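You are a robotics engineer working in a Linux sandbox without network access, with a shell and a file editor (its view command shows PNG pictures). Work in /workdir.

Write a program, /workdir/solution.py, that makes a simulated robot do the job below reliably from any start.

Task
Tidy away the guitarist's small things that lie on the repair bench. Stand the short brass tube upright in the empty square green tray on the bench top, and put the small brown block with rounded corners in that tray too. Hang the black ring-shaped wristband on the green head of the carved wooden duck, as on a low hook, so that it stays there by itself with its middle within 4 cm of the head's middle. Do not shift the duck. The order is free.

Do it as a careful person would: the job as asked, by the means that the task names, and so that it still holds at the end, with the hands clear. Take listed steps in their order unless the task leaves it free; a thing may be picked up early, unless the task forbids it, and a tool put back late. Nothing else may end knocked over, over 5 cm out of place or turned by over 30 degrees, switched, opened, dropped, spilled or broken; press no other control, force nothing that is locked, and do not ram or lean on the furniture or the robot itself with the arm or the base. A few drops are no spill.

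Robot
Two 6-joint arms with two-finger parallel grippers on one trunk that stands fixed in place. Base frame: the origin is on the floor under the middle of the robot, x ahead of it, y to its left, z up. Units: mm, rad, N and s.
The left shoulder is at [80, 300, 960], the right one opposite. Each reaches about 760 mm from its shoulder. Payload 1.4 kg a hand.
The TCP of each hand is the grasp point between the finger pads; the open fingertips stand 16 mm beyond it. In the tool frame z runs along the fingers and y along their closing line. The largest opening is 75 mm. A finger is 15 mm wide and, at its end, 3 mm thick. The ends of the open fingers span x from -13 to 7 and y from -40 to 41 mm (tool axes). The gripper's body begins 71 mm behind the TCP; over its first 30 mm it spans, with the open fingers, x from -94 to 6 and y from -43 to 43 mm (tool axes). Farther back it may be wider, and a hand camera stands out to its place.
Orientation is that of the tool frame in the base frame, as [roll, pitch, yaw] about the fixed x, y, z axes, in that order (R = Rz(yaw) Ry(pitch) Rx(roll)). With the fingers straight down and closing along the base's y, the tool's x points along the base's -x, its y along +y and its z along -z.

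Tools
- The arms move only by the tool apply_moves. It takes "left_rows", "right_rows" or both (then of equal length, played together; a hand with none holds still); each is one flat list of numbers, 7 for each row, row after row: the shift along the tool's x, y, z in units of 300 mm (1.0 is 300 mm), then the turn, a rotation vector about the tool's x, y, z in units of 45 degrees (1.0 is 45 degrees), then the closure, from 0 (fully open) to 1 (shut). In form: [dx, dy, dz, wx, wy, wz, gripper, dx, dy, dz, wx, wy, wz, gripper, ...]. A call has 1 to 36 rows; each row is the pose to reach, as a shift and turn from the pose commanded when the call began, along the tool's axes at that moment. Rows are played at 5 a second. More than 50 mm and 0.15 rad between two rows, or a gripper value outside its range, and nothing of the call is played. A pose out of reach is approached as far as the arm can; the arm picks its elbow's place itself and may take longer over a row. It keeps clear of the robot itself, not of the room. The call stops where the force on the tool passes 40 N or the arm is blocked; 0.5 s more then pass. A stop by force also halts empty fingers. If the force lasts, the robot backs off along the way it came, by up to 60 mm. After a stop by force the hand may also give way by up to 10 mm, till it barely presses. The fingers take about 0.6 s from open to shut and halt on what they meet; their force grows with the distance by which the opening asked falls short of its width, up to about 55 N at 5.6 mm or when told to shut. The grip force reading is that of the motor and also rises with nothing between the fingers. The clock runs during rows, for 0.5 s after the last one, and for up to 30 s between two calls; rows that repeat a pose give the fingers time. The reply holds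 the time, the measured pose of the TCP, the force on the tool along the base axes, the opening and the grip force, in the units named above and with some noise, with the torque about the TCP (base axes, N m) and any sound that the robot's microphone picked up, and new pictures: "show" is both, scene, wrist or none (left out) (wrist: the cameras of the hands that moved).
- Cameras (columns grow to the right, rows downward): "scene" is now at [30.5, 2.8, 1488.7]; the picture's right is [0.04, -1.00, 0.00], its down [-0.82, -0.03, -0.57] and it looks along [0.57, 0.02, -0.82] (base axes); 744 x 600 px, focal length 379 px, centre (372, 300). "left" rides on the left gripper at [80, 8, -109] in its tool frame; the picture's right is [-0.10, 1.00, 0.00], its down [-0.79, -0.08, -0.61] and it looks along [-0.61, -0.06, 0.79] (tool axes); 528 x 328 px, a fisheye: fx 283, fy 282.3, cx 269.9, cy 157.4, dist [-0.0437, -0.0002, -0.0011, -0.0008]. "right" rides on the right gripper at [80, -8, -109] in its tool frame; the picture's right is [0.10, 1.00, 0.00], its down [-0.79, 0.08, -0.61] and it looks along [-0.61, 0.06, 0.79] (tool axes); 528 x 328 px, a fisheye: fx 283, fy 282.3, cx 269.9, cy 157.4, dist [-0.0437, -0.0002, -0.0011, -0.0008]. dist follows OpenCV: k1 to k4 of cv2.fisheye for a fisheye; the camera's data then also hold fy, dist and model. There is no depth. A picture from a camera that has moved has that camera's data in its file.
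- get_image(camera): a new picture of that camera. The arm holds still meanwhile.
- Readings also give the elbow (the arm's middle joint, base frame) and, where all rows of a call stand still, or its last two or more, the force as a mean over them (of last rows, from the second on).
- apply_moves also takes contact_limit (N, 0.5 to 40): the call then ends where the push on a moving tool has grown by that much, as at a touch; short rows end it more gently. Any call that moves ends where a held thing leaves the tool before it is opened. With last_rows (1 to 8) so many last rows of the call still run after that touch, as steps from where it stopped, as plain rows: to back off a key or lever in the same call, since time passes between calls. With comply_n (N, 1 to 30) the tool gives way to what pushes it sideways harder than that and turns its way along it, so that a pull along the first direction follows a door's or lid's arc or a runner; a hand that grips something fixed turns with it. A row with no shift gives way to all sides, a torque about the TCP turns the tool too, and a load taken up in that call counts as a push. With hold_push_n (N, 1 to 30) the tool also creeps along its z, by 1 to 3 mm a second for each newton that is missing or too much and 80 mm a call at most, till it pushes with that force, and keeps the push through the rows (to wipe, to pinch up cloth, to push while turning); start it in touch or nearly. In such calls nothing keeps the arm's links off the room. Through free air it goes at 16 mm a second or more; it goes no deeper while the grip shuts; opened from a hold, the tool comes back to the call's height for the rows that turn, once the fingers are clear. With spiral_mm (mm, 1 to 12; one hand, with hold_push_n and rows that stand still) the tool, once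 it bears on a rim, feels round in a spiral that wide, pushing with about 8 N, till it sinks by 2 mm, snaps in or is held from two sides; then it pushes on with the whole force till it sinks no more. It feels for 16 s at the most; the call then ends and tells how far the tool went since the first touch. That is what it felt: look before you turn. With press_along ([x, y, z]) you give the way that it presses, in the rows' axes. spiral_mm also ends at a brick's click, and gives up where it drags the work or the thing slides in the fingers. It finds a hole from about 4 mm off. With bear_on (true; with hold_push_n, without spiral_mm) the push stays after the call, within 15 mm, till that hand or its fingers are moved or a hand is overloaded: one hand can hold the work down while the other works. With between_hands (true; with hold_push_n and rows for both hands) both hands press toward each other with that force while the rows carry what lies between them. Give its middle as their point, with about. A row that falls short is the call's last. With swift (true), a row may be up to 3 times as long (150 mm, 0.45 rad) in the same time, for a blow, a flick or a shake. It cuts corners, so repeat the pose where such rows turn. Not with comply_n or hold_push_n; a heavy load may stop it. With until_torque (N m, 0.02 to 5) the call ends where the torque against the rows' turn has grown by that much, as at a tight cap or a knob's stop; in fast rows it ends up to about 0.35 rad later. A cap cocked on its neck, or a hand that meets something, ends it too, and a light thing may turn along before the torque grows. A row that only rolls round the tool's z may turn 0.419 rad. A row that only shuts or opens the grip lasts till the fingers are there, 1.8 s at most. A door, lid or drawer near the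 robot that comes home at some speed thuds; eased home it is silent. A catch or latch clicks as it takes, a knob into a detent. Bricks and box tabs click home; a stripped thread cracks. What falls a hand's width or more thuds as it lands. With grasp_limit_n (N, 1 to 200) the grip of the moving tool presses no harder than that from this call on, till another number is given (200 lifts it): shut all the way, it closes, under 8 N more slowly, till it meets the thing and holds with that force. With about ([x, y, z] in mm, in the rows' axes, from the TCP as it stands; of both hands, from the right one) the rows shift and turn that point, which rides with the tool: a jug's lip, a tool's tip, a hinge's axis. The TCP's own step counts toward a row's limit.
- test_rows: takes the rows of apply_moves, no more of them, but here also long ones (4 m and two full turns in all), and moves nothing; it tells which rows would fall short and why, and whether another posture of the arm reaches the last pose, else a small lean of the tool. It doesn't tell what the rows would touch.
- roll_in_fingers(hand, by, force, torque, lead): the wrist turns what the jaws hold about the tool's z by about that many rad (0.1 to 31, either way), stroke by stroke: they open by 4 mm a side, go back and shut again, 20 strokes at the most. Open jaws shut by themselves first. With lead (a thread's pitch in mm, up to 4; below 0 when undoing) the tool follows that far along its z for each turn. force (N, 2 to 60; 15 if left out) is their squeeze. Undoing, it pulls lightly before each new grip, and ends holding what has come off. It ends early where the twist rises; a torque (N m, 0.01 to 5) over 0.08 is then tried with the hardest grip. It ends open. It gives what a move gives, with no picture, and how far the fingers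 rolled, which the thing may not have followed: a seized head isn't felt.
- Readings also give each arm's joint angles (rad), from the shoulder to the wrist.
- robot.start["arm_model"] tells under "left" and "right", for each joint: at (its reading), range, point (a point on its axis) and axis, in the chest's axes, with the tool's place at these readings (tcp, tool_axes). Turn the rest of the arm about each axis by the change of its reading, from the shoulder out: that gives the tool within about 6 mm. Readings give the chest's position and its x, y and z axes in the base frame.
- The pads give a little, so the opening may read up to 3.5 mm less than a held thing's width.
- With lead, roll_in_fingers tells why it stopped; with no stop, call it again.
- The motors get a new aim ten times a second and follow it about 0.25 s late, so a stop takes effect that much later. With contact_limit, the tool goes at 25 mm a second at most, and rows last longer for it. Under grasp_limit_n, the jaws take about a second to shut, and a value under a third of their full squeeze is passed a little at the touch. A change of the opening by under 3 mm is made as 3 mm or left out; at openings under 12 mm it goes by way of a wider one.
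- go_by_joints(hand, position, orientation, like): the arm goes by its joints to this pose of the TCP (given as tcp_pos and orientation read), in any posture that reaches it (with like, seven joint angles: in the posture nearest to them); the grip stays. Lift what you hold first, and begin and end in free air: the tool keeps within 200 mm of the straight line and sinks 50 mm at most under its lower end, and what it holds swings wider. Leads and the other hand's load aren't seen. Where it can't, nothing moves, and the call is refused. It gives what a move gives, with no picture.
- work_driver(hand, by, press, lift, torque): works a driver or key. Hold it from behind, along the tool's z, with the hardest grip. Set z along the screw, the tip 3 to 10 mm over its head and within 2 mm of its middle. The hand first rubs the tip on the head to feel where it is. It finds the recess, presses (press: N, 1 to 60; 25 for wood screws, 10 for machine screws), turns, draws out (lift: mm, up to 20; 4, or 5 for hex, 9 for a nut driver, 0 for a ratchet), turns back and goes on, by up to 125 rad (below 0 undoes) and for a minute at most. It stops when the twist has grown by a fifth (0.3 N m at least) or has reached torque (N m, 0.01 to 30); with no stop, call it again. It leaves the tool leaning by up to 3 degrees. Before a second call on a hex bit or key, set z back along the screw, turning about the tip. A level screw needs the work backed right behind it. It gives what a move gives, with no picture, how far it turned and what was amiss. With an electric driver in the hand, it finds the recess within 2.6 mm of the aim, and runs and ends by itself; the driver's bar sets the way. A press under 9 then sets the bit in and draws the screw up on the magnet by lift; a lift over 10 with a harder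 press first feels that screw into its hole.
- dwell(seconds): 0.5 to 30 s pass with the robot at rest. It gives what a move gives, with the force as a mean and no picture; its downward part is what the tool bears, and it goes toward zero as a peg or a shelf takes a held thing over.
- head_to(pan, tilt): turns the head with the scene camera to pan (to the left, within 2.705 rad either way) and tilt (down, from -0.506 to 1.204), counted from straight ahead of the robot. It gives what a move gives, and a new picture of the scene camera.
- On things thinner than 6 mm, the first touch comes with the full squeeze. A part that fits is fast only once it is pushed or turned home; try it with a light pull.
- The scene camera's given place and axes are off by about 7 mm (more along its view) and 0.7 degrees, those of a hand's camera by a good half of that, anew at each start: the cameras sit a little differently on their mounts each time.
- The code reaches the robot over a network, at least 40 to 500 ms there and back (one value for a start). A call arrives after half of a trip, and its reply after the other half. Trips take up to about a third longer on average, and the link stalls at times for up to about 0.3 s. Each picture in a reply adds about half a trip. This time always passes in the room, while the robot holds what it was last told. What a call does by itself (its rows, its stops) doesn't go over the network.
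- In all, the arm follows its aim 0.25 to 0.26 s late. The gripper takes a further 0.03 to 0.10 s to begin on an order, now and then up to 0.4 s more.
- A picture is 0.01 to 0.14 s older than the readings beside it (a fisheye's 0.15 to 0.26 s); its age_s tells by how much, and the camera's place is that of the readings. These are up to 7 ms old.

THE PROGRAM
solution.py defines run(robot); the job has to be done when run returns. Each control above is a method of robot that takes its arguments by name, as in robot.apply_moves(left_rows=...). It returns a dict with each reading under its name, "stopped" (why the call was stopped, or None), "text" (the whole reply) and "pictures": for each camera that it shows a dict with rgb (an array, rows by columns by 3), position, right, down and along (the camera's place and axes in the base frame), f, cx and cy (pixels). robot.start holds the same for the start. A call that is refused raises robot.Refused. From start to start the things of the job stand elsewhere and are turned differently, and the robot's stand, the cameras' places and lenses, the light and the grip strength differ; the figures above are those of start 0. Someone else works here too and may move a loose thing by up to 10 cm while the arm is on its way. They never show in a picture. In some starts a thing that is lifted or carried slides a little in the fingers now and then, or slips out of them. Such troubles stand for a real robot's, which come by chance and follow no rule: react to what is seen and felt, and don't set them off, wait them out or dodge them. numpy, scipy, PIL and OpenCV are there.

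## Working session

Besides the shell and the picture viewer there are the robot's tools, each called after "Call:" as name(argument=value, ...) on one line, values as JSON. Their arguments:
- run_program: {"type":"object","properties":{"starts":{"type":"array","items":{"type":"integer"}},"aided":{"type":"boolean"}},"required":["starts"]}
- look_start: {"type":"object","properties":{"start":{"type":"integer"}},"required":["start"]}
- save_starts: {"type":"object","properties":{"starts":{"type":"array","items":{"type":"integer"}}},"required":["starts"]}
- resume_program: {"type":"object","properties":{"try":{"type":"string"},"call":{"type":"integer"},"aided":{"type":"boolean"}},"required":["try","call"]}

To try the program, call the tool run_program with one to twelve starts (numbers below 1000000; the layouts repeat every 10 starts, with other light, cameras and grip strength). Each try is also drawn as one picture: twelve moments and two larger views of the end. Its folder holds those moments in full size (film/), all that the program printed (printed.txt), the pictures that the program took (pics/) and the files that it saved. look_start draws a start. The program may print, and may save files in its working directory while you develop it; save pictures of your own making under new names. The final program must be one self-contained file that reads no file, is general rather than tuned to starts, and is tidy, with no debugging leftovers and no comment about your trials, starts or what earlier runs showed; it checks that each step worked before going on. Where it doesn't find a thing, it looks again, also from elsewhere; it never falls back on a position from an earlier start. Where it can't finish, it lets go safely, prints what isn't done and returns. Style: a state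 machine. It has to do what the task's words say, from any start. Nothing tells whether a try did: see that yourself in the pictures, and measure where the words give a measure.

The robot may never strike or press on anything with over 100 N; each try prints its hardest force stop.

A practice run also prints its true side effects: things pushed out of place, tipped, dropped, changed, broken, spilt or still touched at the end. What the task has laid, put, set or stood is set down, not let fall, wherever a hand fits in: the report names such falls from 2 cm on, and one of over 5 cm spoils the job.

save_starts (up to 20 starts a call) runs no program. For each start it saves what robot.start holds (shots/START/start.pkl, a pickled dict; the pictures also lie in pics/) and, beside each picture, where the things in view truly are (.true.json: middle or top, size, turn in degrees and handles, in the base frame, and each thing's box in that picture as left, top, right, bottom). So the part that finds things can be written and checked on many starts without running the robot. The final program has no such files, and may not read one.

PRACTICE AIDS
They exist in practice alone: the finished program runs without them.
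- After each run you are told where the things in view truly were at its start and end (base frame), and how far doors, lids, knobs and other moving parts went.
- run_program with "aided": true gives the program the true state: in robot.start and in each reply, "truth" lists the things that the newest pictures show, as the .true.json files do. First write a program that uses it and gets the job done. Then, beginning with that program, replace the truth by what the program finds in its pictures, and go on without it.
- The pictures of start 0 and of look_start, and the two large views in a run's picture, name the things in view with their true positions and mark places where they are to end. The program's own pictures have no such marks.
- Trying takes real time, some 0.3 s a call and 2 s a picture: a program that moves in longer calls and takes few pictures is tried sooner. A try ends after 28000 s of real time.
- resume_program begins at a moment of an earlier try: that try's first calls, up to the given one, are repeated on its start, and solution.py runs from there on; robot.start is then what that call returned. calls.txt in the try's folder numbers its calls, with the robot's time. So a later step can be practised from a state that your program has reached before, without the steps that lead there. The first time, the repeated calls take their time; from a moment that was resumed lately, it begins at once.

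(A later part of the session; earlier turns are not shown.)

Call:
run_program(starts=[40,41,42,43,44,45,46,47,48,49], aided=true)

```text
start 40: the program ran to its end; ended at 193 s after 105 calls; force stops 0; side effects: none; picture: runs/019_start40/film.png
truly, at the start (base frame, mm): brass slide middle [654.0, -57.0, 880.0], turned -162.0 degrees; green tested tray top [620.0, -270.0, 853.0], turned 0.0 degrees; felt waxing block middle [452.0, -204.0, 865.0], turned 136.0 degrees; wristband middle [580.0, -40.0, 857.0], turned 0.0 degrees; carved duck middle [563.0, 150.0, 918.0], turned 0.0 degrees; green tested tray middle [620.0, -270.0, 875.0], turned 0.0 degrees; red instrument lead plug middle [710.0, 298.0, 857.0], turned 0.0 degrees; guitar lead far plug middle [555.0, 578.0, 857.0], turned -1.0 degrees; rechargeable battery middle [734.0, -236.0, 859.0], turned 99.0 degrees; fuzz pedal foot button middle [748.0, -350.0, 897.0], slid to -0.0 (shut 0.0, open 3.0); red instrument lead far plug middle [750.0, 288.0, 857.0], turned 0.0 degrees; rechargeable battery middle [734.0, -188.0, 859.0], turned 94.0 degrees; nine volt battery middle [734.0, -140.0, 859.0], turned 89.0 degrees; red instrument lead middle [730.0, 124.0, 854.0]; blue instrument lead plug middle [785.0, 298.0, 857.0], turned 0.0 degrees; fuzz pedal middle [790.0, -350.0, 870.0], turned -90.0 degrees
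truly, at the end (base frame, mm): brass slide middle [597.0, -269.0, 884.0], turned 163.0 degrees; green tested tray top [620.0, -270.0, 853.0], turned 0.0 degrees; felt waxing block middle [645.0, -270.0, 869.0], turned -177.0 degrees; wristband middle [509.0, 146.0, 952.0], turned 40.0 degrees; carved duck middle [560.0, 152.0, 918.0], turned 4.0 degrees; guitar lead far plug middle [555.0, 578.0, 857.0], turned -1.0 degrees; green tested tray middle [620.0, -270.0, 875.0], turned 0.0 degrees
truly, parts that move: fuzz pedal foot button slides from 0 (shut) to 3 (open) mm: -0 at the start, -0 to -0 on the way, -0 at the end; fuzz pedal fuzz knob turns from 0 (shut) to 270 (open) degrees: 135 at the start, 135 to 135 on the way, 135 at the end; fuzz pedal level knob turns from 0 (shut) to 270 (open) degrees: 135 at the start, 135 to 135 on the way, 135 at the end; battery tester test button slides from 0 (shut) to 3 (open) mm: -0 at the start, -0 to -0 on the way, -0 at the end
release: the band is not where it was
Done.

start 41: the program ran to its end; ended at 180 s after 103 calls; force stops 0; side effects: none; picture: runs/019_start41/film.png
truly, at the start (base frame, mm): brass slide middle [516.0, -38.0, 880.0], turned -106.0 degrees; green tested tray top [620.0, -220.0, 853.0], turned 0.0 degrees; felt waxing block middle [625.0, -93.0, 865.0], turned -22.0 degrees; wristband middle [580.0, 10.0, 857.0], turned 0.0 degrees; carved duck middle [563.0, 200.0, 918.0], turned 0.0 degrees; green tested tray middle [620.0, -220.0, 875.0], turned 0.0 degrees; red instrument lead plug middle [710.0, 348.0, 857.0], turned 0.0 degrees; fuzz pedal foot button middle [748.0, -300.0, 897.0], slid to -0.0 (shut 0.0, open 3.0); rechargeable battery middle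 [734.0, -186.0, 859.0], turned 99.0 degrees; red instrument lead far plug middle [750.0, 338.0, 857.0], turned 0.0 degrees; red instrument lead middle [730.0, 174.0, 854.0]; guitar lead far plug middle [555.0, 628.0, 857.0], turned -1.0 degrees; rechargeable battery middle [734.0, -138.0, 859.0], turned 94.0 degrees; blue instrument lead plug middle [785.0, 348.0, 857.0], turned 0.0 degrees; fuzz pedal middle [790.0, -300.0, 870.0], turned -90.0 degrees; nine volt battery middle [734.0, -90.0, 859.0], turned 89.0 degrees
truly, at the end (base frame, mm): brass slide middle [645.0, -240.0, 884.0], turned -163.0 degrees; green tested tray top [620.0, -220.0, 853.0], turned 0.0 degrees; felt waxing block middle [617.0, -202.0, 869.0], turned 10.0 degrees; wristband middle [509.0, 197.0, 953.0], turned 34.0 degrees; carved duck middle [560.0, 201.0, 918.0], turned 2.0 degrees; guitar lead far plug middle [555.0, 628.0, 857.0], turned -1.0 degrees; green tested tray middle [620.0, -220.0, 875.0], turned 0.0 degrees
truly, parts that move: fuzz pedal foot button slides from 0 (shut) to 3 (open) mm: -0 at the start, -0 to -0 on the way, -0 at the end; battery tester test button slides from 0 (shut) to 3 (open) mm: -0 at the start, -0 to -0 on the way, -0 at the end; fuzz pedal fuzz knob turns from 0 (shut) to 270 (open) degrees: 135 at the start, 135 to 135 on the way, 135 at the end; fuzz pedal level knob turns from 0 (shut) to 270 (open) degrees: 135 at the start, 135 to 135 on the way, 135 at the end
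Done.

start 42: the program ran to its end; ended at 205 s after 108 calls; force stops 0; side effects: none; picture: runs/019_start42/film.png
truly, at the start (base frame, mm): brass slide middle [654.0, -26.0, 880.0], turned -165.0 degrees; green tested tray top [620.0, -220.0, 853.0], turned 0.0 degrees; felt waxing block middle [444.0, -71.0, 865.0], turned 57.0 degrees; wristband middle [580.0, 10.0, 857.0], turned 0.0 degrees; carved duck middle [563.0, 200.0, 918.0], turned 0.0 degrees; green tested tray middle [620.0, -220.0, 875.0], turned 0.0 degrees; red instrument lead plug middle [710.0, 348.0, 857.0], turned 0.0 degrees; fuzz pedal foot button middle [748.0, -300.0, 897.0], slid to -0.0 (shut 0.0, open 3.0); red instrument lead far plug middle [750.0, 338.0, 857.0], turned 0.0 degrees; rechargeable battery middle [734.0, -186.0, 859.0], turned 99.0 degrees; red instrument lead middle [730.0, 174.0, 854.0]; guitar lead far plug middle [555.0, 628.0, 857.0], turned -1.0 degrees; rechargeable battery middle [734.0, -138.0, 859.0], turned 94.0 degrees; blue instrument lead plug middle [785.0, 348.0, 857.0], turned 0.0 degrees; fuzz pedal middle [790.0, -300.0, 870.0], turned -90.0 degrees; nine volt battery middle [734.0, -90.0, 859.0], turned 89.0 degrees
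truly, at the end (base frame, mm): brass slide middle [654.0, -246.0, 884.0], turned 152.0 degrees; green tested tray top [620.0, -220.0, 853.0], turned 0.0 degrees; felt waxing block middle [637.0, -203.0, 869.0], turned 26.0 degrees; wristband middle [511.0, 197.0, 954.0], turned 14.0 degrees; carved duck middle [563.0, 200.0, 918.0], turned 0.0 degrees; guitar lead far plug middle [555.0, 628.0, 857.0], turned -1.0 degrees; green tested tray middle [620.0, -220.0, 875.0], turned 0.0 degrees
truly, parts that move: fuzz pedal foot button slides from 0 (shut) to 3 (open) mm: -0 at the start, -0 to -0 on the way, -0 at the end; fuzz pedal fuzz knob turns from 0 (shut) to 270 (open) degrees: 135 at the start, 135 to 135 on the way, 135 at the end; battery tester test button slides from 0 (shut) to 3 (open) mm: -0 at the start, -0 to -0 on the way, -0 at the end; fuzz pedal level knob turns from 0 (shut) to 270 (open) degrees: 135 at the start, 135 to 135 on the way, 135 at the end
approach: the block is not where it was
Done.

start 43: the program ran to its end; ended at 179 s after 98 calls; force stops 0; side effects: none; picture: runs/019_start43/film.png
truly, at the start (base frame, mm): brass slide middle [645.0, -65.0, 880.0], turned -163.0 degrees; green tested tray top [620.0, -170.0, 853.0], turned 0.0 degrees; felt waxing block middle [447.0, -112.0, 865.0], turned -3.0 degrees; wristband middle [580.0, 60.0, 857.0], turned 0.0 degrees; carved duck middle [563.0, 250.0, 918.0], turned 0.0 degrees; green tested tray middle [620.0, -170.0, 875.0], turned 0.0 degrees; fuzz pedal foot button middle [748.0, -250.0, 897.0], slid to -0.0 (shut 0.0, open 3.0); rechargeable battery middle [734.0, -136.0, 859.0], turned 99.0 degrees; fuzz pedal middle [790.0, -250.0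, 870.0], turned -90.0 degrees; rechargeable battery middle [734.0, -88.0, 859.0], turned 94.0 degrees; fuzz pedal level knob middle [802.0, -276.0, 899.0], turned to 135.0 degrees (shut 0.0, open 270.0); fuzz pedal fuzz knob middle [802.0, -224.0, 899.0], turned to 135.0 degrees (shut 0.0, open 270.0); red instrument lead plug middle [710.0, 398.0, 857.0], turned 0.0 degrees; nine volt battery middle [734.0, -40.0, 859.0], turned 89.0 degrees; red instrument lead middle [730.0, 224.0, 854.0]; label roll middle [760.0, -540.0, 868.0], turned 0.0 degrees
truly, at the end (base frame, mm): brass slide middle [596.0, -148.0, 884.0], turned -155.0 degrees; green tested tray top [620.0, -170.0, 853.0], turned 0.0 degrees; felt waxing block middle [642.0, -170.0, 869.0], turned -2.0 degrees; wristband middle [511.0, 247.0, 954.0], turned 14.0 degrees; carved duck middle [563.0, 250.0, 918.0], turned 0.0 degrees; green tested tray middle [620.0, -170.0, 875.0], turned 0.0 degrees
truly, parts that move: fuzz pedal foot button slides from 0 (shut) to 3 (open) mm: -0 at the start, -0 to -0 on the way, -0 at the end; fuzz pedal level knob turns from 0 (shut) to 270 (open) degrees: 135 at the start, 135 to 135 on the way, 135 at the end; fuzz pedal fuzz knob turns from 0 (shut) to 270 (open) degrees: 135 at the start, 135 to 135 on the way, 135 at the end; battery tester test button slides from 0 (shut) to 3 (open) mm: -0 at the start, -0 to -0 on the way, -0 at the end
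Done.

start 44: the program ran to its end; ended at 192 s after 105 calls; force stops 0; side effects: none; picture: runs/019_start44/film.png
truly, at the start (base frame, mm): brass slide middle [572.0, -66.0, 880.0], turned -59.0 degrees; green tested tray top [620.0, -220.0, 853.0], turned 0.0 degrees; felt waxing block middle [454.0, -107.0, 865.0], turned -77.0 degrees; wristband middle [580.0, 10.0, 857.0], turned 0.0 degrees; carved duck middle [563.0, 200.0, 918.0], turned 0.0 degrees; green tested tray middle [620.0, -220.0, 875.0], turned 0.0 degrees; red instrument lead plug middle [710.0, 348.0, 857.0], turned 0.0 degrees; fuzz pedal foot button middle [748.0, -300.0, 897.0], slid to -0.0 (shut 0.0, open 3.0); red instrument lead far plug middle [750.0, 338.0, 857.0], turned 0.0 degrees; red instrument lead middle [730.0, 174.0, 854.0]; rechargeable battery middle [734.0, -186.0, 859.0], turned 99.0 degrees; guitar lead far plug middle [555.0, 628.0, 857.0], turned -1.0 degrees; rechargeable battery middle [734.0, -138.0, 859.0], turned 94.0 degrees; blue instrument lead plug middle [785.0, 348.0, 857.0], turned 0.0 degrees; fuzz pedal middle [790.0, -300.0, 870.0], turned -90.0 degrees; nine volt battery middle [734.0, -90.0, 859.0], turned 89.0 degrees
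truly, at the end (base frame, mm): brass slide middle [596.0, -241.0, 884.0], turned -119.0 degrees; green tested tray top [620.0, -220.0, 853.0], turned 0.0 degrees; felt waxing block middle [650.0, -219.0, 869.0], turned -79.0 degrees; wristband middle [509.0, 197.0, 953.0], turned 36.0 degrees; carved duck middle [561.0, 201.0, 918.0], turned 2.0 degrees; guitar lead far plug middle [555.0, 628.0, 857.0], turned -1.0 degrees; green tested tray middle [620.0, -220.0, 875.0], turned 0.0 degrees
truly, parts that move: fuzz pedal foot button slides from 0 (shut) to 3 (open) mm: -0 at the start, -0 to -0 on the way, -0 at the end; fuzz pedal fuzz knob turns from 0 (shut) to 270 (open) degrees: 135 at the start, 135 to 135 on the way, 135 at the end; battery tester test button slides from 0 (shut) to 3 (open) mm: -0 at the start, -0 to -0 on the way, -0 at the end; fuzz pedal level knob turns from 0 (shut) to 270 (open) degrees: 135 at the start, 135 to 135 on the way, 135 at the end
Done.

start 45: the program ran to its end; ended at 227 s after 95 calls; force stops 0; side effects: none; picture: runs/019_start45/film.png
truly, at the start (base frame, mm): brass slide middle [459.0, -4.0, 880.0], turned 153.0 degrees; green tested tray top [570.0, -220.0, 853.0], turned 0.0 degrees; felt waxing block middle [426.0, -170.0, 865.0], turned -98.0 degrees; wristband middle [530.0, 10.0, 857.0], turned 0.0 degrees; carved duck middle [513.0, 200.0, 918.0], turned 0.0 degrees; green tested tray middle [570.0, -220.0, 875.0], turned 0.0 degrees; red instrument lead plug middle [660.0, 348.0, 857.0], turned 0.0 degrees; fuzz pedal foot button middle [698.0, -300.0, 897.0], slid to -0.0 (shut 0.0, open 3.0); red instrument lead far plug middle [700.0, 338.0, 857.0], turned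 0.0 degrees; rechargeable battery middle [684.0, -186.0, 859.0], turned 99.0 degrees; red instrument lead middle [680.0, 174.0, 854.0]; rechargeable battery middle [684.0, -138.0, 859.0], turned 94.0 degrees; blue instrument lead plug middle [735.0, 348.0, 857.0], turned 0.0 degrees; fuzz pedal middle [740.0, -300.0, 870.0], turned -90.0 degrees; guitar lead far plug middle [505.0, 628.0, 857.0], turned -1.0 degrees; fuzz pedal level knob middle [752.0, -326.0, 899.0], turned to 135.0 degrees (shut 0.0, open 270.0)
truly, at the end (base frame, mm): brass slide middle [540.0, -222.0, 884.0], turned 108.0 degrees; green tested tray top [570.0, -220.0, 853.0], turned 0.0 degrees; felt waxing block middle [587.0, -219.0, 869.0], turned 174.0 degrees; wristband middle [461.0, 198.0, 954.0], turned 19.0 degrees; carved duck middle [513.0, 200.0, 918.0], turned 0.0 degrees; green tested tray middle [570.0, -220.0, 875.0], turned 0.0 degrees; red instrument lead plug middle [660.0, 348.0, 857.0], turned 0.0 degrees; fuzz pedal foot button middle [698.0, -300.0, 897.0], slid to -0.0 (shut 0.0, open 3.0); red instrument lead far plug middle [700.0, 338.0, 857.0], turned 0.0 degrees
truly, parts that move: fuzz pedal foot button slides from 0 (shut) to 3 (open) mm: -0 at the start, -0 to -0 on the way, -0 at the end; fuzz pedal level knob turns from 0 (shut) to 270 (open) degrees: 135 at the start, 135 to 135 on the way, 135 at the end; fuzz pedal fuzz knob turns from 0 (shut) to 270 (open) degrees: 135 at the start, 135 to 135 on the way, 135 at the end; battery tester test button slides from 0 (shut) to 3 (open) mm: -0 at the start, -0 to -0 on the way, -0 at the end
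Done.

start 46: the program ran to its end; ended at 253 s after 147 calls; force stops 0; side effects: slide tipped; slide was dropped, not set down; picture: runs/019_start46/film.png
truly, at the start (base frame, mm): brass slide middle [547.0, -71.0, 880.0], turned -101.0 degrees; green tested tray top [620.0, -220.0, 853.0], turned 0.0 degrees; felt waxing block middle [476.0, -33.0, 865.0], turned -37.0 degrees; wristband middle [580.0, 10.0, 857.0], turned 0.0 degrees; carved duck middle [563.0, 200.0, 918.0], turned 0.0 degrees; green tested tray middle [620.0, -220.0, 875.0], turned 0.0 degrees; red instrument lead plug middle [710.0, 348.0, 857.0], turned 0.0 degrees; fuzz pedal foot button middle [748.0, -300.0, 897.0], slid to -0.0 (shut 0.0, open 3.0); red instrument lead far plug middle [750.0, 338.0, 857.0], turned 0.0 degrees; red instrument lead middle [730.0, 174.0, 854.0]; rechargeable battery middle [734.0, -186.0, 859.0], turned 99.0 degrees; guitar lead far plug middle [555.0, 628.0, 857.0], turned -1.0 degrees; rechargeable battery middle [734.0, -138.0, 859.0], turned 94.0 degrees; blue instrument lead plug middle [785.0, 348.0, 857.0], turned 0.0 degrees; fuzz pedal middle [790.0, -300.0, 870.0], turned -90.0 degrees; nine volt battery middle [734.0, -90.0, 859.0], turned 89.0 degrees
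truly, at the end (base frame, mm): brass slide middle [599.0, -248.0, 866.0], turned 167.0 degrees; green tested tray top [618.0, -220.0, 853.0], turned -1.0 degrees; felt waxing block middle [639.0, -221.0, 869.0], turned -94.0 degrees; wristband middle [507.0, 196.0, 953.0], turned 39.0 degrees; carved duck middle [558.0, 202.0, 918.0], turned 4.0 degrees; guitar lead far plug middle [555.0, 628.0, 857.0], turned -1.0 degrees; green tested tray middle [618.0, -220.0, 875.0], turned -1.0 degrees
truly, parts that move: fuzz pedal foot button slides from 0 (shut) to 3 (open) mm: -0 at the start, -0 to -0 on the way, -0 at the end; battery tester test button slides from 0 (shut) to 3 (open) mm: -0 at the start, -0 to -0 on the way, -0 at the end; fuzz pedal fuzz knob turns from 0 (shut) to 270 (open) degrees: 135 at the start, 135 to 135 on the way, 135 at the end; fuzz pedal level knob turns from 0 (shut) to 270 (open) degrees: 135 at the start, 135 to 135 on the way, 135 at the end
carry: the right hand does not get to its place
carry: the right hand does not get to its place
carry: the right hand does not get to its place
carry: the right hand does not get to its place
carry: the right hand does not get to its place
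recover: the tube slipped out of the fingers
Not done: the tube does not stand in the tray

start 47: the program ran to its end; ended at 200 s after 100 calls; force stops 0; side effects: none; picture: runs/019_start47/film.png
truly, at the start (base frame, mm): brass slide middle [453.0, -25.0, 880.0], turned 147.0 degrees; green tested tray top [570.0, -220.0, 853.0], turned 0.0 degrees; felt waxing block middle [419.0, -160.0, 865.0], turned -20.0 degrees; wristband middle [530.0, 10.0, 857.0], turned 0.0 degrees; carved duck middle [513.0, 200.0, 918.0], turned 0.0 degrees; green tested tray middle [570.0, -220.0, 875.0], turned 0.0 degrees; red instrument lead plug middle [660.0, 348.0, 857.0], turned 0.0 degrees; fuzz pedal foot button middle [698.0, -300.0, 897.0], slid to -0.0 (shut 0.0, open 3.0); red instrument lead far plug middle [700.0, 338.0, 857.0], turned 0.0 degrees; red instrument lead middle [680.0, 174.0, 854.0]; rechargeable battery middle [684.0, -186.0, 859.0], turned 99.0 degrees; rechargeable battery middle [684.0, -138.0, 859.0], turned 94.0 degrees; blue instrument lead plug middle [735.0, 348.0, 857.0], turned 0.0 degrees; fuzz pedal middle [740.0, -300.0, 870.0], turned -90.0 degrees; guitar lead far plug middle [505.0, 628.0, 857.0], turned -1.0 degrees; nine volt battery middle [684.0, -90.0, 859.0], turned 89.0 degrees
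truly, at the end (base frame, mm): brass slide middle [539.0, -220.0, 884.0], turned 106.0 degrees; green tested tray top [571.0, -219.0, 853.0], turned 0.0 degrees; felt waxing block middle [588.0, -218.0, 869.0], turned -6.0 degrees; wristband middle [462.0, 199.0, 954.0], turned 16.0 degrees; carved duck middle [513.0, 200.0, 918.0], turned 0.0 degrees; guitar lead far plug middle [505.0, 628.0, 857.0], turned -1.0 degrees; green tested tray middle [571.0, -219.0, 875.0], turned 0.0 degrees; red instrument lead plug middle [660.0, 348.0, 857.0], turned 0.0 degrees; fuzz pedal foot button middle [698.0, -300.0, 897.0], slid to -0.0 (shut 0.0, open 3.0); red instrument lead far plug middle [700.0, 338.0, 857.0], turned 0.0 degrees
truly, parts that move: fuzz pedal foot button slides from 0 (shut) to 3 (open) mm: -0 at the start, -0 to -0 on the way, -0 at the end; fuzz pedal fuzz knob turns from 0 (shut) to 270 (open) degrees: 135 at the start, 135 to 135 on the way, 135 at the end; fuzz pedal level knob turns from 0 (shut) to 270 (open) degrees: 135 at the start, 135 to 135 on the way, 135 at the end; battery tester test button slides from 0 (shut) to 3 (open) mm: -0 at the start, -0 to -0 on the way, -0 at the end
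approach: the block is not where it was
Done.

start 48: the program ran to its end; ended at 225 s after 109 calls; force stops 0; side effects: none; picture: runs/019_start48/film.png
truly, at the start (base frame, mm): brass slide middle [514.0, 6.0, 880.0], turned 28.0 degrees; green tested tray top [620.0, -170.0, 853.0], turned 0.0 degrees; felt waxing block middle [483.0, 84.0, 865.0], turned 7.0 degrees; wristband middle [580.0, 60.0, 857.0], turned 0.0 degrees; carved duck middle [563.0, 250.0, 918.0], turned 0.0 degrees; green tested tray middle [620.0, -170.0, 875.0], turned 0.0 degrees; fuzz pedal foot button middle [748.0, -250.0, 897.0], slid to -0.0 (shut 0.0, open 3.0); rechargeable battery middle [734.0, -136.0, 859.0], turned 99.0 degrees; fuzz pedal middle [790.0, -250.0, 870.0], turned -90.0 degrees; rechargeable battery middle [734.0, -88.0, 859.0], turned 94.0 degrees; fuzz pedal level knob middle [802.0, -276.0, 899.0], turned to 135.0 degrees (shut 0.0, open 270.0); fuzz pedal fuzz knob middle [802.0, -224.0, 899.0], turned to 135.0 degrees (shut 0.0, open 270.0); red instrument lead plug middle [710.0, 398.0, 857.0], turned 0.0 degrees; nine volt battery middle [734.0, -40.0, 859.0], turned 89.0 degrees; red instrument lead middle [730.0, 224.0, 854.0]; label roll middle [760.0, -540.0, 868.0], turned 0.0 degrees
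truly, at the end (base frame, mm): brass slide middle [594.0, -135.0, 884.0], turned -21.0 degrees; green tested tray top [620.0, -169.0, 853.0], turned 0.0 degrees; felt waxing block middle [637.0, -166.0, 869.0], turned -3.0 degrees; wristband middle [512.0, 248.0, 953.0], turned 33.0 degrees; carved duck middle [563.0, 250.0, 918.0], turned 0.0 degrees; green tested tray middle [620.0, -169.0, 875.0], turned 0.0 degrees; red instrument lead plug middle [710.0, 398.0, 857.0], turned 0.0 degrees
truly, parts that move: fuzz pedal foot button slides from 0 (shut) to 3 (open) mm: -0 at the start, -0 to -0 on the way, -0 at the end; fuzz pedal level knob turns from 0 (shut) to 270 (open) degrees: 135 at the start, 135 to 135 on the way, 135 at the end; fuzz pedal fuzz knob turns from 0 (shut) to 270 (open) degrees: 135 at the start, 135 to 135 on the way, 135 at the end; battery tester test button slides from 0 (shut) to 3 (open) mm: -0 at the start, -0 to -0 on the way, -0 at the end
approach: the band is not where it was
Done.

start 49: the program ran to its end; ended at 517 s after 258 calls; force stops 0; side effects: none; picture: runs/019_start49/film.png
truly, at the start (base frame, mm): brass slide middle [516.0, -40.0, 880.0], turned 178.0 degrees; green tested tray top [620.0, -220.0, 853.0], turned 0.0 degrees; felt waxing block middle [458.0, -152.0, 865.0], turned 175.0 degrees; wristband middle [580.0, 10.0, 857.0], turned 0.0 degrees; carved duck middle [563.0, 200.0, 918.0], turned 0.0 degrees; green tested tray middle [620.0, -220.0, 875.0], turned 0.0 degrees; red instrument lead plug middle [710.0, 348.0, 857.0], turned 0.0 degrees; fuzz pedal foot button middle [748.0, -300.0, 897.0], slid to -0.0 (shut 0.0, open 3.0); rechargeable battery middle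 [734.0, -186.0, 859.0], turned 99.0 degrees; red instrument lead far plug middle [750.0, 338.0, 857.0], turned 0.0 degrees; red instrument lead middle [730.0, 174.0, 854.0]; guitar lead far plug middle [555.0, 628.0, 857.0], turned -1.0 degrees; rechargeable battery middle [734.0, -138.0, 859.0], turned 94.0 degrees; blue instrument lead plug middle [785.0, 348.0, 857.0], turned 0.0 degrees; fuzz pedal middle [790.0, -300.0, 870.0], turned -90.0 degrees; nine volt battery middle [734.0, -90.0, 859.0], turned 89.0 degrees
truly, at the end (base frame, mm): brass slide middle [516.0, -40.0, 880.0], turned 178.0 degrees; felt waxing block middle [493.0, -157.0, 865.0], turned -163.0 degrees; wristband middle [580.0, 10.0, 857.0], turned 0.0 degrees; carved duck middle [563.0, 200.0, 918.0], turned 0.0 degrees; green tested tray middle [631.0, -218.0, 875.0], turned 0.0 degrees; rechargeable battery middle [734.0, -186.0, 859.0], turned 99.0 degrees; rechargeable battery middle [734.0, -138.0, 859.0], turned 94.0 degrees; nine volt battery middle [734.0, -90.0, 859.0], turned 89.0 degrees; nine volt battery middle [734.0, -43.0, 859.0], turned 84.0 degrees; fuzz pedal foot button middle [748.0, -300.0, 897.0], slid to -0.0 (shut 0.0, open 3.0); fuzz pedal fuzz knob middle [802.0, -274.0, 899.0], turned to 135.0 degrees (shut 0.0, open 270.0); fuzz pedal middle [790.0, -300.0, 870.0], turned -90.0 degrees; fuzz pedal level knob middle [802.0, -326.0, 899.0], turned to 135.0 degrees (shut 0.0, open 270.0); battery tester test button middle [850.0, -105.0, 889.0], slid to -0.0 (shut 0.0, open 3.0); guitar lead far plug middle [555.0, 628.0, 857.0], turned -1.0 degrees; red instrument lead middle [730.0, 174.0, 854.0]
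truly, parts that move: fuzz pedal foot button slides from 0 (shut) to 3 (open) mm: -0 at the start, -0 to -0 on the way, -0 at the end; fuzz pedal fuzz knob turns from 0 (shut) to 270 (open) degrees: 135 at the start, 135 to 135 on the way, 135 at the end; fuzz pedal level knob turns from 0 (shut) to 270 (open) degrees: 135 at the start, 135 to 135 on the way, 135 at the end; battery tester test button slides from 0 (shut) to 3 (open) mm: -0 at the start, -0 to -0 on the way, -0 at the end
carry: the right hand does not get to its place
carry: the right hand does not get to its place
carry: the right hand does not get to its place
carry: the right hand does not get to its place
carry: the right hand does not get to its place
carry: the right hand does not get to its place
carry: the right hand does not get to its place
carry: the right hand does not get to its place
carry: the right hand does not get to its place
carry: the right hand does not get to its place
carry: the right hand does not get to its place
carry: the right hand does not get to its place
carry: the right hand does not get to its place
carry: the right hand does not get to its place
carry: the right hand does not get to its place
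carry: the right hand does not get to its place
carry: the right hand does not get to its place
carry: the right hand does not get to its place
carry: the right hand does not get to its place
carry: the right hand does not get to its place
carry: the right hand does not get to its place
carry: the right hand does not get to its place
Not done: the block is not in the tray; the tube does not stand in the tray; the wristband does not hang on the duck's head
```

```bash
cd /workdir && grep -v watch runs/019_start49/log.txt | cut -c1-210 | sed -n 8,50p; sed -n 14,50p runs/019_start49/moves.txt
```

```text
   11 CHOOSE c5
   11   plan block right block risk 0.10 open 65 at [ 457.8 -147.5  867.6] lean 40 head -4 4.7s  
   11 APPROACH c5
   26   look#1 c8 d[ 0.  -0.4  0.8] 0.1 tray:0.91/0.9 duck:0.61/1.0 band:0.78/0.8 block:0.91/0.8 tube:0.75/1.0  0.4s
   26   overlook right 25 True flaws [-0.1 -0.2 -0.2  1.8 -1.1  0.5] [ 3.7 -3.2  1. ] mount [  77.2   -6.4 -104. ]
   26 CHOOSE c8
   26   plan block right block risk 0.10 open 65 at [ 458.  -148.3  867.6] lean 40 head -5 4.9s  
   26 APPROACH c8
   38   look#2 c11 d[-0.6  0.1 -2.4] 0.7 tray:0.89/0.6 band:0.45/0.2 tube:0.55/0.2  block@[ 459.3 -148.4  865. ] e[1.3 3.6 0. ] 0.1s
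   42   look#4 c13 d[ 0.6  2.3 -1.2] 0.3 tray:0.85/0.9 band:0.83/0.5 block:0.67/1.0 tube:0.58/1.0  block@[ 457.9 -149.2  865. ] e[-0.1  2.8  0. ] 0.1s
   46   look#6 c15 d[ 0.9 -0.2 -0.9] 0.1 tray:0.82/0.6 band:0.80/0.6 block:0.69/1.0 tube:0.54/1.0  block@[ 458.  -149.5  865. ] e[0.  2.5 0. ] 0.1s
   50   look#8 c17 d[ 0.7 -0.3  0.6] 0.3 tray:0.81/0.5 band:0.71/0.5 block:0.72/1.0 tube:0.49/0.7  block@[ 458.8 -147.9  865. ] e[0.8 4.1 0. ] 0.1s
   50 GRASP c17
   54 LIFT c18
   57     grip [1.  0.  2.5] SAME q0.08/0.9 w33.9 at [ 458.4 -149.9  894.7] tilt0 ([460.0, -153.0, 866.0], 1)
   57   look#10 c20 d[-0.7 -0.3 -0.2] 0.0 tray:0.76/0.6 band:0.80/0.5 tube:0.58/1.0  0.1s
   57 CARRY c20
   65     grip [1.  0.  2.5] SAME q0.06/0.9 w33.9 at [ 636.6 -212.5  940.5] tilt0 ([638.0, -215.0, 911.0], 1)
   65   look#12 c24 d[ 0.8  4.7 -3.1] 0.7 tray:0.90/0.4 band:0.84/0.3  tray@[ 623.7 -213.2  875. ] e[3.7 6.8 0. ] 0.1s
   71   TROUBLE Trouble('the right hand does not get to its place')
   71 RECOVER c27
   77 SURVEY c30
   78   scene#14 c31  tray:0.88/0.5 duck:0.74/1.0 band:0.69/1.0 tube:0.74/1.0  0.2s
   78 CARRY c31
   84     grip [1.  0.  2.5] SAME q0.07/0.9 w33.9 at [ 640.3 -196.7  940.4] tilt0 ([636.0, -205.0, 913.0], 3)
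   84   look#15 c35 d[ 0.8  0.1 -0.1] 0.3 tray:0.90/0.4 band:0.90/1.0  tray@[ 623.3 -212.8  875. ] e[3.3 7.2 0. ] 0.1s
   91   TROUBLE Trouble('the right hand does not get to its place')
   91 RECOVER c38
   97 SURVEY c41
   98   scene#17 c42  tray:0.91/0.6 duck:0.73/1.0 band:0.69/1.0 tube:0.74/1.0  0.3s
   98 CARRY c42
  106     grip [1.  0.  2.5] SAME q0.02/0.9 w33.9 at [ 641.2 -229.8  941.7] tilt0 ([635.0, -236.0, 915.0], 3)
  106   look#18 c46 d[-1.  -0.3 -0.9] 0.8 tray:0.89/0.4  tray@[ 626.3 -212.6  875. ] e[6.3 7.4 0. ] 0.1s
  113   TROUBLE Trouble('the right hand does not get to its place')
  113 RECOVER c49
  118 SURVEY c52
  120   scene#20 c53  tray:0.88/0.6 duck:0.74/1.0 band:0.69/1.0 tube:0.74/1.0  0.3s
  120 CARRY c53
  126     grip [1.  0.  2.5] SAME q0.03/0.9 w33.9 at [ 640.9 -214.3  941.2] tilt0 ([635.0, -219.0, 914.0], 4)
  126   look#21 c57 d[-0.3  0.   0.5] 0.2 tray:0.93/0.4  tray@[ 627.5 -214.   875. ] e[7.5 6.  0. ] 0.1s
  133   TROUBLE Trouble('the right hand does not get to its place')
  133 RECOVER c60
  139 SURVEY c63
15 46 r 1 cmd [0. 0. 0.] at [458.4, -150.1, 892.7] F [-0.7, 1.2, 1.7] w 65.0
16 49 r 4 cmd [ -1.6   0.7 -24. ] at [456.9, -149.7, 870.5] F [-1.3, -0.1, 4.3] w 65.0
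17 50 r 1 cmd [0. 0. 0.] at [456.9, -149.7, 870.5] F [-0.6, -1.2, 4.6] w 65.0
18 54 r 5 cmd [0. 0. 0.] at [458.3, -149.3, 870.7] F [0.2, 0.0, 3.0] w 34.5
19 56 r 3 cmd [ 4.5  2.2 45. ] at [458.4, -150.4, 900.2] F [1.2, 0.8, -3.1] w 33.9
20 57 r 1 cmd [0. 0. 0.] at [458.2, -149.9, 900.3] F [1.4, 0.2, -1.6] w 33.9
21 59 r 4 cmd [-11.7  -5.2  58.6] at [457.4, -151.4, 964.0] F [2.4, 0.7, 0.2] w 33.9
22 62 r 9 cmd [190.6 -24.3 -32. ] at [638.2, -214.3, 959.8] F [-7.7, -1.1, -1.6] w 33.9
23 63 r 2 cmd [  0.    0.  -13.9] at [637.6, -214.6, 945.5] F [-5.7, -0.8, -1.2] w 33.9
24 65 r 1 cmd [0. 0. 0.] at [637.7, -214.7, 945.5] F [-6.0, 0.5, -0.9] w 33.9
25 68 r 8 cmd [  0.7  -6.9 -71. ] at [649.2, -216.8, 902.6] F [-0.4, 0.2, 4.6] w 33.9
26 70 r 4 cmd [ -7.1  -1.4 -13.5] at [651.3, -216.7, 901.9] F [2.8, 1.8, 7.6] w 33.9
27 71 r 4 cmd [ 0.1 -2.1 -4.1] at [652.1, -217.2, 901.6] F [1.0, 0.9, 7.2] w 33.9
29 75 r 6 cmd [-0.1 12.6 98.9] at [635.7, -216.1, 940.1] F [1.4, -0.4, -1.6] w 33.9
30 77 r 2 cmd [4.2 1.9 6.9] at [637.9, -214.6, 946.4] F [1.3, 0.4, -1.5] w 33.9
32 80 r 2 cmd [-2.8 -1.2 13.8] at [637.7, -214.5, 967.0] F [7.0, 0.4, 0.3] w 33.9
33 82 r 4 cmd [  1.7   9.2 -17.1] at [641.5, -201.7, 960.6] F [4.3, 0.2, 0.6] w 33.9
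34 83 r 2 cmd [ -0.2  -2.  -14.8] at [641.8, -203.1, 946.5] F [-6.1, -0.5, -1.5] w 33.9
35 84 r 1 cmd [0. 0. 0.] at [641.8, -203.2, 946.5] F [-6.1, -0.5, -1.7] w 33.9
36 88 r 8 cmd [ -0.1   6.7 -66.1] at [652.4, -196.6, 902.5] F [7.0, -0.1, 4.9] w 33.9
37 90 r 4 cmd [ -6.   -5.7 -11.2] at [652.7, -198.6, 902.0] F [4.8, 0.1, 5.3] w 33.9
38 91 r 4 cmd [-0.5  2.1 -4.4] at [652.4, -197.4, 901.5] F [-0.8, -0.1, 6.1] w 33.9
40 95 r 5 cmd [ 8.9 -3.7 63.9] at [638.9, -204.5, 929.8] F [-1.5, -0.2, -0.2] w 33.9
41 97 r 3 cmd [ 3.5  5.9 33.5] at [641.4, -202.1, 942.2] F [-6.4, -0.7, -3.5] w 33.9
43 100 r 2 cmd [-4.3 -1.8 15. ] at [640.4, -202.6, 966.4] F [6.6, 1.5, 2.0] w 33.9
44 103 r 10 cmd [-24.  -19.5 -16.4] at [638.9, -235.2, 962.4] F [-6.0, -1.9, -2.4] w 33.9
45 105 r 2 cmd [  0.1   0.4 -12.4] at [639.3, -234.6, 949.0] F [1.9, 0.0, 0.9] w 33.9
46 106 r 1 cmd [0. 0. 0.] at [639.3, -234.6, 948.7] F [-3.7, -1.6, -1.0] w 33.9
47 109 r 9 cmd [  4.5  -0.6 -68.8] at [652.7, -235.3, 902.3] F [-0.7, -0.6, 4.8] w 33.9
48 111 r 4 cmd [ -5.   -1.4 -12.5] at [653.0, -237.3, 901.7] F [-4.5, -0.7, 4.1] w 33.9
49 113 r 4 cmd [-3.1  2.2 -9.5] at [652.6, -235.4, 901.4] F [-4.8, -1.6, 5.7] w 33.9
51 117 r 6 cmd [ 3.5 -1.9 70.2] at [636.7, -234.7, 932.3] F [-8.5, -1.4, -1.7] w 33.9
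52 118 r 3 cmd [ 2.6  1.2 35.8] at [638.9, -232.9, 944.9] F [-5.7, -2.2, -4.2] w 33.9
54 122 r 2 cmd [-3.   0.7 15.5] at [637.7, -233.8, 969.2] F [4.9, 0.7, 1.1] w 33.9
55 124 r 4 cmd [-0.1 13.7 -5.8] at [640.1, -218.8, 961.9] F [6.0, 1.5, 0.5] w 33.9
56 125 r 2 cmd [ -1.5  -0.9 -28.1] at [640.3, -219.3, 947.8] F [-11.6, -1.7, -2.8] w 33.9
57 126 r 1 cmd [0. 0. 0.] at [640.3, -219.4, 948.0] F [-8.2, -0.9, -1.5] w 33.9
```

View /workdir/runs/019_start49/film.png

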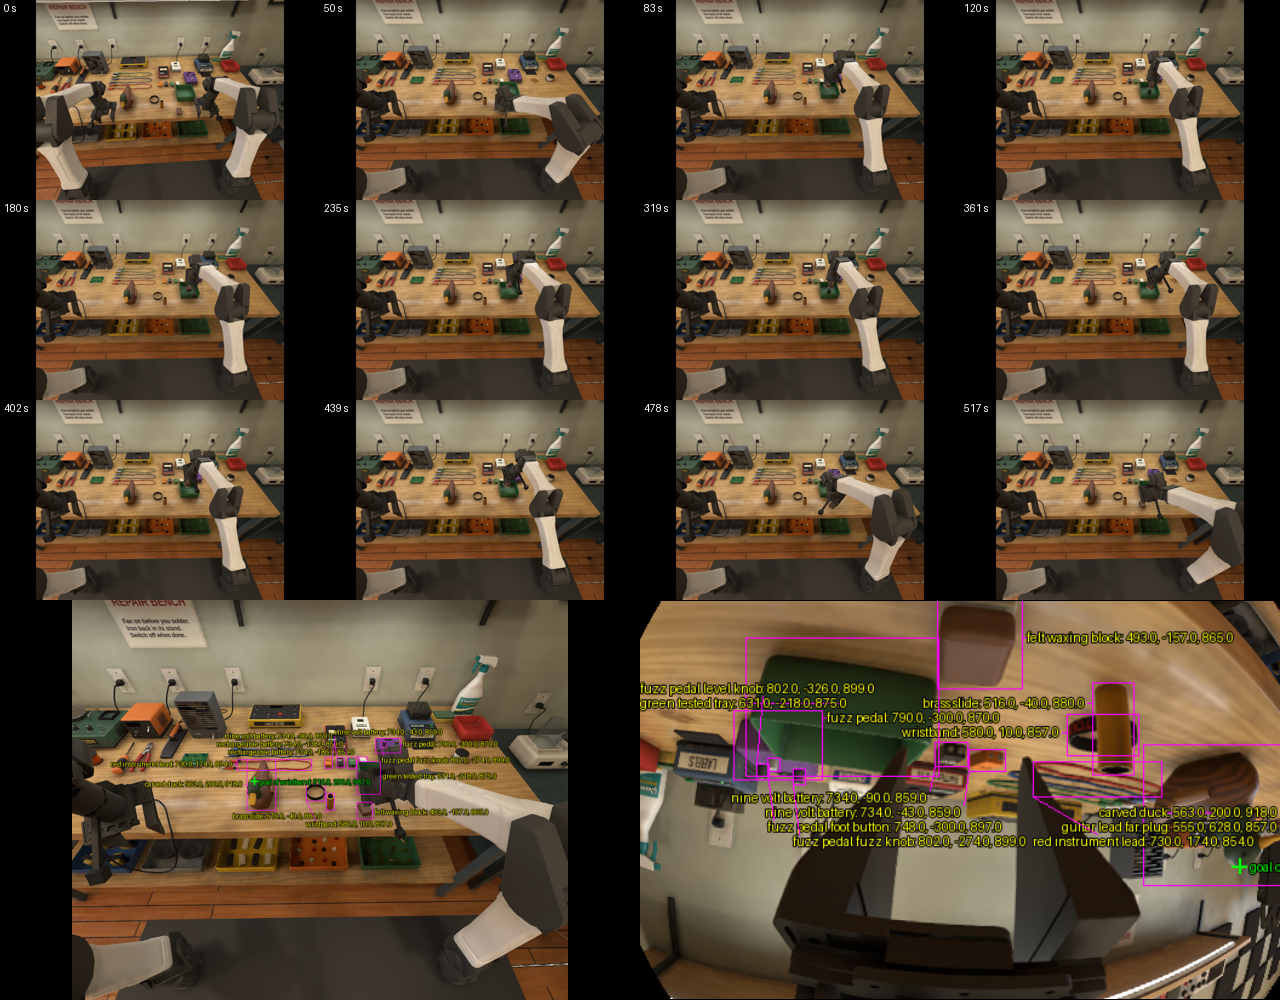

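```bash
cd /workdir && grep -v watch runs/019_start46/log.txt | cut -c1-210 | sed -n '/plan tube/,$p' | head -90
```

```text
   75   plan tube right tube risk 0.09 open 55 at [540.1 -70.3 892. ] lean 52 head 26 2.8s  
   75 APPROACH c43
   85   look#24 c47 d[-0.7 -3.7  1.5] 0.5 duck:0.66/1.0  tube@[540.1 -70.3 880. ] e[-6.9  0.7  0. ] 0.1s
   88   look#26 c49 d[1.2 1.9 0.3] 0.5 tray:0.85/0.5 duck:0.57/1.0 band:0.88/1.0 tube:0.85/0.9 block:0.87/0.5  tube@[540.6 -70.7 880. ] e[-6.4  0.3  0. ] 0.1s
   91   look#28 c51 d[-1.5  0.5  1.9] 0.5 tray:0.67/0.5 duck:0.54/1.0 band:0.87/1.0 tube:0.76/1.0  tube@[539. -72. 880.] e[-8. -1.  0.] 0.1s
   94   look#30 c53 d[ 0.7  0.1 -1.3] 0.3 tray:0.62/0.5 duck:0.56/1.0 band:0.86/0.9 tube:0.79/1.0  tube@[539.  -72.4 880. ] e[-8.  -1.4  0. ] 0.1s
   94 GRASP c53
   97 LIFT c54
   99     grip [8.4 0.  5.2] SAME q0.10/0.7 w22.0 at [536.4 -73.5 904.6] tilt1 ([539.0, -73.0, 881.0], 3)
   99   look#32 c56 d[-0.4 -0.8  0.5] 0.3 tray:0.70/0.6 duck:0.53/0.9 band:0.71/1.0  0.1s
   99 CARRY c56
  104     grip [8.4 0.  5.2] SAME q0.08/0.7 w22.0 at [ 587.8 -223.5  963.1] tilt1 ([592.0, -218.0, 940.0], 4)
  104   look#34 c59 d[ 0.8  1.6 -1.5] 0.9 tray:0.74/0.5 block:0.44/0.6  tray@[ 613.6 -221.3  875. ] e[-6.4 -1.3  0. ] 0.1s
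  110   TROUBLE Trouble('the right hand does not get to its place')
  110 RECOVER c62
  114 SURVEY c65
  115     search band 0.56/1.0 [573.1  10.7 857. ] up[0. 0. 1.]
  115   scene#36 c66  tray:0.86/0.5 duck:0.73/1.0 band:0.55/1.0 block:0.68/0.5  0.4s
  115 CARRY c66
  119     grip [8.4 0.  5.2] SAME q0.08/0.7 w22.0 at [ 591.8 -198.2  955.3] tilt1 ([591.0, -197.0, 934.0], 6)
  119   look#37 c69 d[1.  0.7 0.1] 0.6 tray:0.86/0.4 band:0.88/0.8 block:0.68/0.6  tray@[ 615.9 -221.3  875. ] e[-4.1 -1.3  0. ] 0.1s
  124   TROUBLE Trouble('the right hand does not get to its place')
  124 RECOVER c72
  129 SURVEY c75
  130     search band 0.56/1.0 [573.4  10.  857. ] up[0. 0. 1.]
  130     search block 0.30/0.4 [706.6 218.9 875. ] up[-1.  0.  0.]
  130   scene#39 c76  tray:0.87/0.4 duck:0.75/1.0 band:0.56/1.0 block:0.54/0.5  3.5s
  130 CARRY c76
  138     grip [8.4 0.  5.2] SAME q0.11/0.7 w22.0 at [ 591.1 -199.4  964.1] tilt1 ([591.0, -197.0, 942.0], 5)
  138   look#40 c79 d[-1.1 -0.6  0.4] 0.4 tray:0.83/0.5 block:0.42/0.6  tray@[ 616.4 -221.6  875. ] e[-3.6 -1.6  0. ] 0.1s
  143   TROUBLE Trouble('the right hand does not get to its place')
  143 RECOVER c82
  147 SURVEY c85
  148     search band 0.56/1.0 [573.7  10.  857. ] up[0. 0. 1.]
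  148     search block 0.35/0.4 [705.9 215.5 875. ] up[-1.  0.  0.]
  148   scene#42 c86  tray:0.87/0.3 duck:0.74/1.0 band:0.56/1.0  3.7s
  148 CARRY c86
  155     grip [8.4 0.  5.2] SAME q0.10/0.7 w22.0 at [ 590.  -244.9  963.3] tilt1 ([589.0, -242.0, 941.0], 5)
  155   look#43 c88 d[ 0.   1.7 -0.7] 0.3 tray:0.82/0.5 band:0.86/0.4 block:0.39/0.6  tray@[ 615.2 -220.1  875. ] e[-4.8 -0.1  0. ] 0.1s
  160   TROUBLE Trouble('the right hand does not get to its place')
  160 RECOVER c91
  165 SURVEY c94
  166     search band 0.55/1.0 [573.5  10.5 857. ] up[0. 0. 1.]
  166   scene#45 c95  tray:0.92/0.7 duck:0.74/1.0 band:0.55/1.0 block:0.68/0.8  0.5s
  166 CARRY c95
  170     grip [8.4 0.  5.2] SAME q0.09/0.7 w21.7 at [ 590.6 -221.6  962.7] tilt1 ([590.0, -222.0, 942.0], 3)
  170   look#46 c98 d[ 1.  -0.7  2.1] 0.2 tray:0.84/0.4 band:0.91/1.0 block:0.47/0.5  tray@[ 617.6 -219.7  875. ] e[-2.4  0.3  0. ] 0.1s
  175   TROUBLE Trouble('the right hand does not get to its place')
  175 RECOVER c101
  181 STOP c104 stopped in row 2 (right hand): the held thing left the tool; the commanded pose is now the measured one
  181   TROUBLE Trouble('the tube slipped out of the fingers')
  181 RECOVER c104
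  184 SURVEY c106
  190     search band 0.55/1.0 [575.1  10.2 857. ] up[0. 0. 1.]
  190     search tube 0.51/0.3 [ 574.2 -246.5  865.5] up[-1.  0.  0.]
  190   scene#48 c109  tray:0.91/1.0 duck:0.74/1.0 band:0.55/1.0 block:0.80/1.0 tube:0.49/0.4  1.2s
  190 CHOOSE c109
  190   plan band left band risk 0.33 open 34 at [561.7 -19.8 867.2] lean 44 head -14 2.9s  
  190 APPROACH c109
  200   look#49 c112 d[-0.5  0.1 -0.8] 0.2 tray:0.88/0.5 duck:0.61/1.0 band:0.89/1.0 block:0.39/0.2  0.3s
  200   overlook left 25 True flaws [ 0.  -0.2 -0.  -0.6  0.   0. ] [-7.1  2.8 -0.3] mount [  82.8    9.5 -115.1]
  200 CHOOSE c112
  200   plan band left band risk 0.29 open 34 at [555.9 -14.9 867.6] lean 40 head -29 3.0s  
  200 APPROACH c112
  208   look#50 c115 d[-0.4 -0.7 -1.7] 0.6 tray:0.90/0.8 block:0.75/0.5  band@[576.5  10.8 857. ] e[-3.5  0.8  0. ] 0.1s
  211   look#52 c117 d[ 0.5 -0.8  0.8] 0.2 tray:0.89/0.8 band:0.88/1.0 block:0.66/0.3  band@[576.6  10.4 857. ] e[-3.4  0.4  0. ] 0.1s
  214   look#54 c119 d[-0.  -0.1 -0.1] 0.1 tray:0.84/0.7 band:0.89/1.0  band@[576.9  10.  857. ] e[-3.1  0.   0. ] 0.1s
  217   look#56 c121 d[-0.1  0.4  0.1] 0.1 tray:0.83/0.6 band:0.89/0.9  band@[576.5   9.6 857. ] e[-3.5 -0.4  0. ] 0.1s
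  217 GRASP c121
  220 LIFT c122
  223     grip [ 1.3 31.  11.9] d[-2.  -1.5  2.3] [-0.2 -0.9  0.2] q0.87/0.8 w4.2 at [580.3   7.1 891. ] tilt2 ([584.0, 8.0, 890.0], 2)
  223   look#58 c125 d[ 0.5 -0.3 -1. ] 0.2 tray:0.88/1.0  0.1s
  223 CARRY c125
  229     grip [ 1.1 31.  12.1] d[-0.2  0.   0.2] [ 0.  -0.1 -0. ] q0.83/0.9 w3.8 at [ 519.4  198.2 1009.2] tilt14 ([523.0, 197.0, 1013.0], 14)
  229   look#60 c129 d[0.7 0.1 5.1] 0.8 tray:0.90/0.8 duck:0.76/0.6 block:0.77/0.5 tube:0.21/0.2  duck@[509.2 200.6 965.3] e[-4.6  0.6  0. ] 0.1s
  232     grip [ 1.2 30.9 12. ] d[ 0.1 -0.1 -0.1] [ 0.1 -0.   0.1] q0.78/0.8 w3.8 at [516.6 199.2 993.2] tilt14 ([519.0, 200.0, 991.0], 14)
  232   look#62 c131 d[ 0.2  0.3 -0.6] 0.1 tray:0.89/0.8 duck:0.57/0.5 block:0.74/0.5 tube:0.12/0.2  duck@[509.1 200.5 965.3] e[-4.7  0.5  0. ] 0.1s
  234     grip [ 0.7 31.3 13.1] d[-0.5  0.4  1. ] [-0.3 -0.6  0.1] q0.73/0.7 w3.8 at [514.1 198.9 974.6] tilt13 ([516.0, 199.0, 974.0], 13)
  234   look#64 c133 d[-0.1  0.  -1.6] 0.2 tray:0.87/0.7 duck:0.43/0.7 block:0.75/0.5  duck@[508.1 199.4 965.3] e[-5.7 -0.6  0. ] 0.1s
  236     grip [ 0.6 31.3 13.2] d[-0.1  0.   0.1] [-0.1  0.2 -0.1] q0.75/0.7 w3.8 at [512.4 198.1 974.9] tilt14 ([514.0, 198.0, 977.0], 14)
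  236   look#66 c135 d[ 0.3  0.1 -0.7] 0.2 tray:0.85/0.8 duck:0.38/0.7 block:0.74/0.5  duck@[505.6 198.7 965.3] e[-7.2 -1.5  0. ] 0.1s
  238     grip [ 0.8 31.2 12.8] d[ 0.2 -0.1 -0.3] [ 0.1  0.1 -0.2] q0.76/0.7 w3.8 at [511.1 196.5 977.9] tilt14 ([513.0, 197.0, 979.0], 14)
  238   look#68 c137 d[-0.2  0.1 -0.2] 0.1 tray:0.88/0.7 duck:0.36/0.7 block:0.77/0.5  duck@[504.1 198.4 965.3] e[-6.7 -1.   0. ] 0.1s
  241   plan band left duck risk 0.68 open 13 at [504.3 168.  975.6] lean 26 head -0 1.6s err [-0.1 -1.9 -2.1]
  241 RELEASE c139
  247   look#70 c144 d[ 0.1 -1.   1.5] 0.3 tray:0.87/0.8 duck:0.75/0.4 block:0.76/0.5 tube:0.17/0.3 band:0.73/0.6  band@[503.6 196.6 953.7] e[-3.4  0.6  0.7] 0.1s
  247 CHOOSE c144
  247 SURVEY c144
  253     search tube 0.12/0.7 [ 561.5 -223.2  883. ] up[0. 0. 1.]
  253   scene#72 c147  tray:0.91/1.0 duck:0.62/0.8 block:0.80/1.0 tube:0.43/0.4 band:0.70/0.6  1.1s
```

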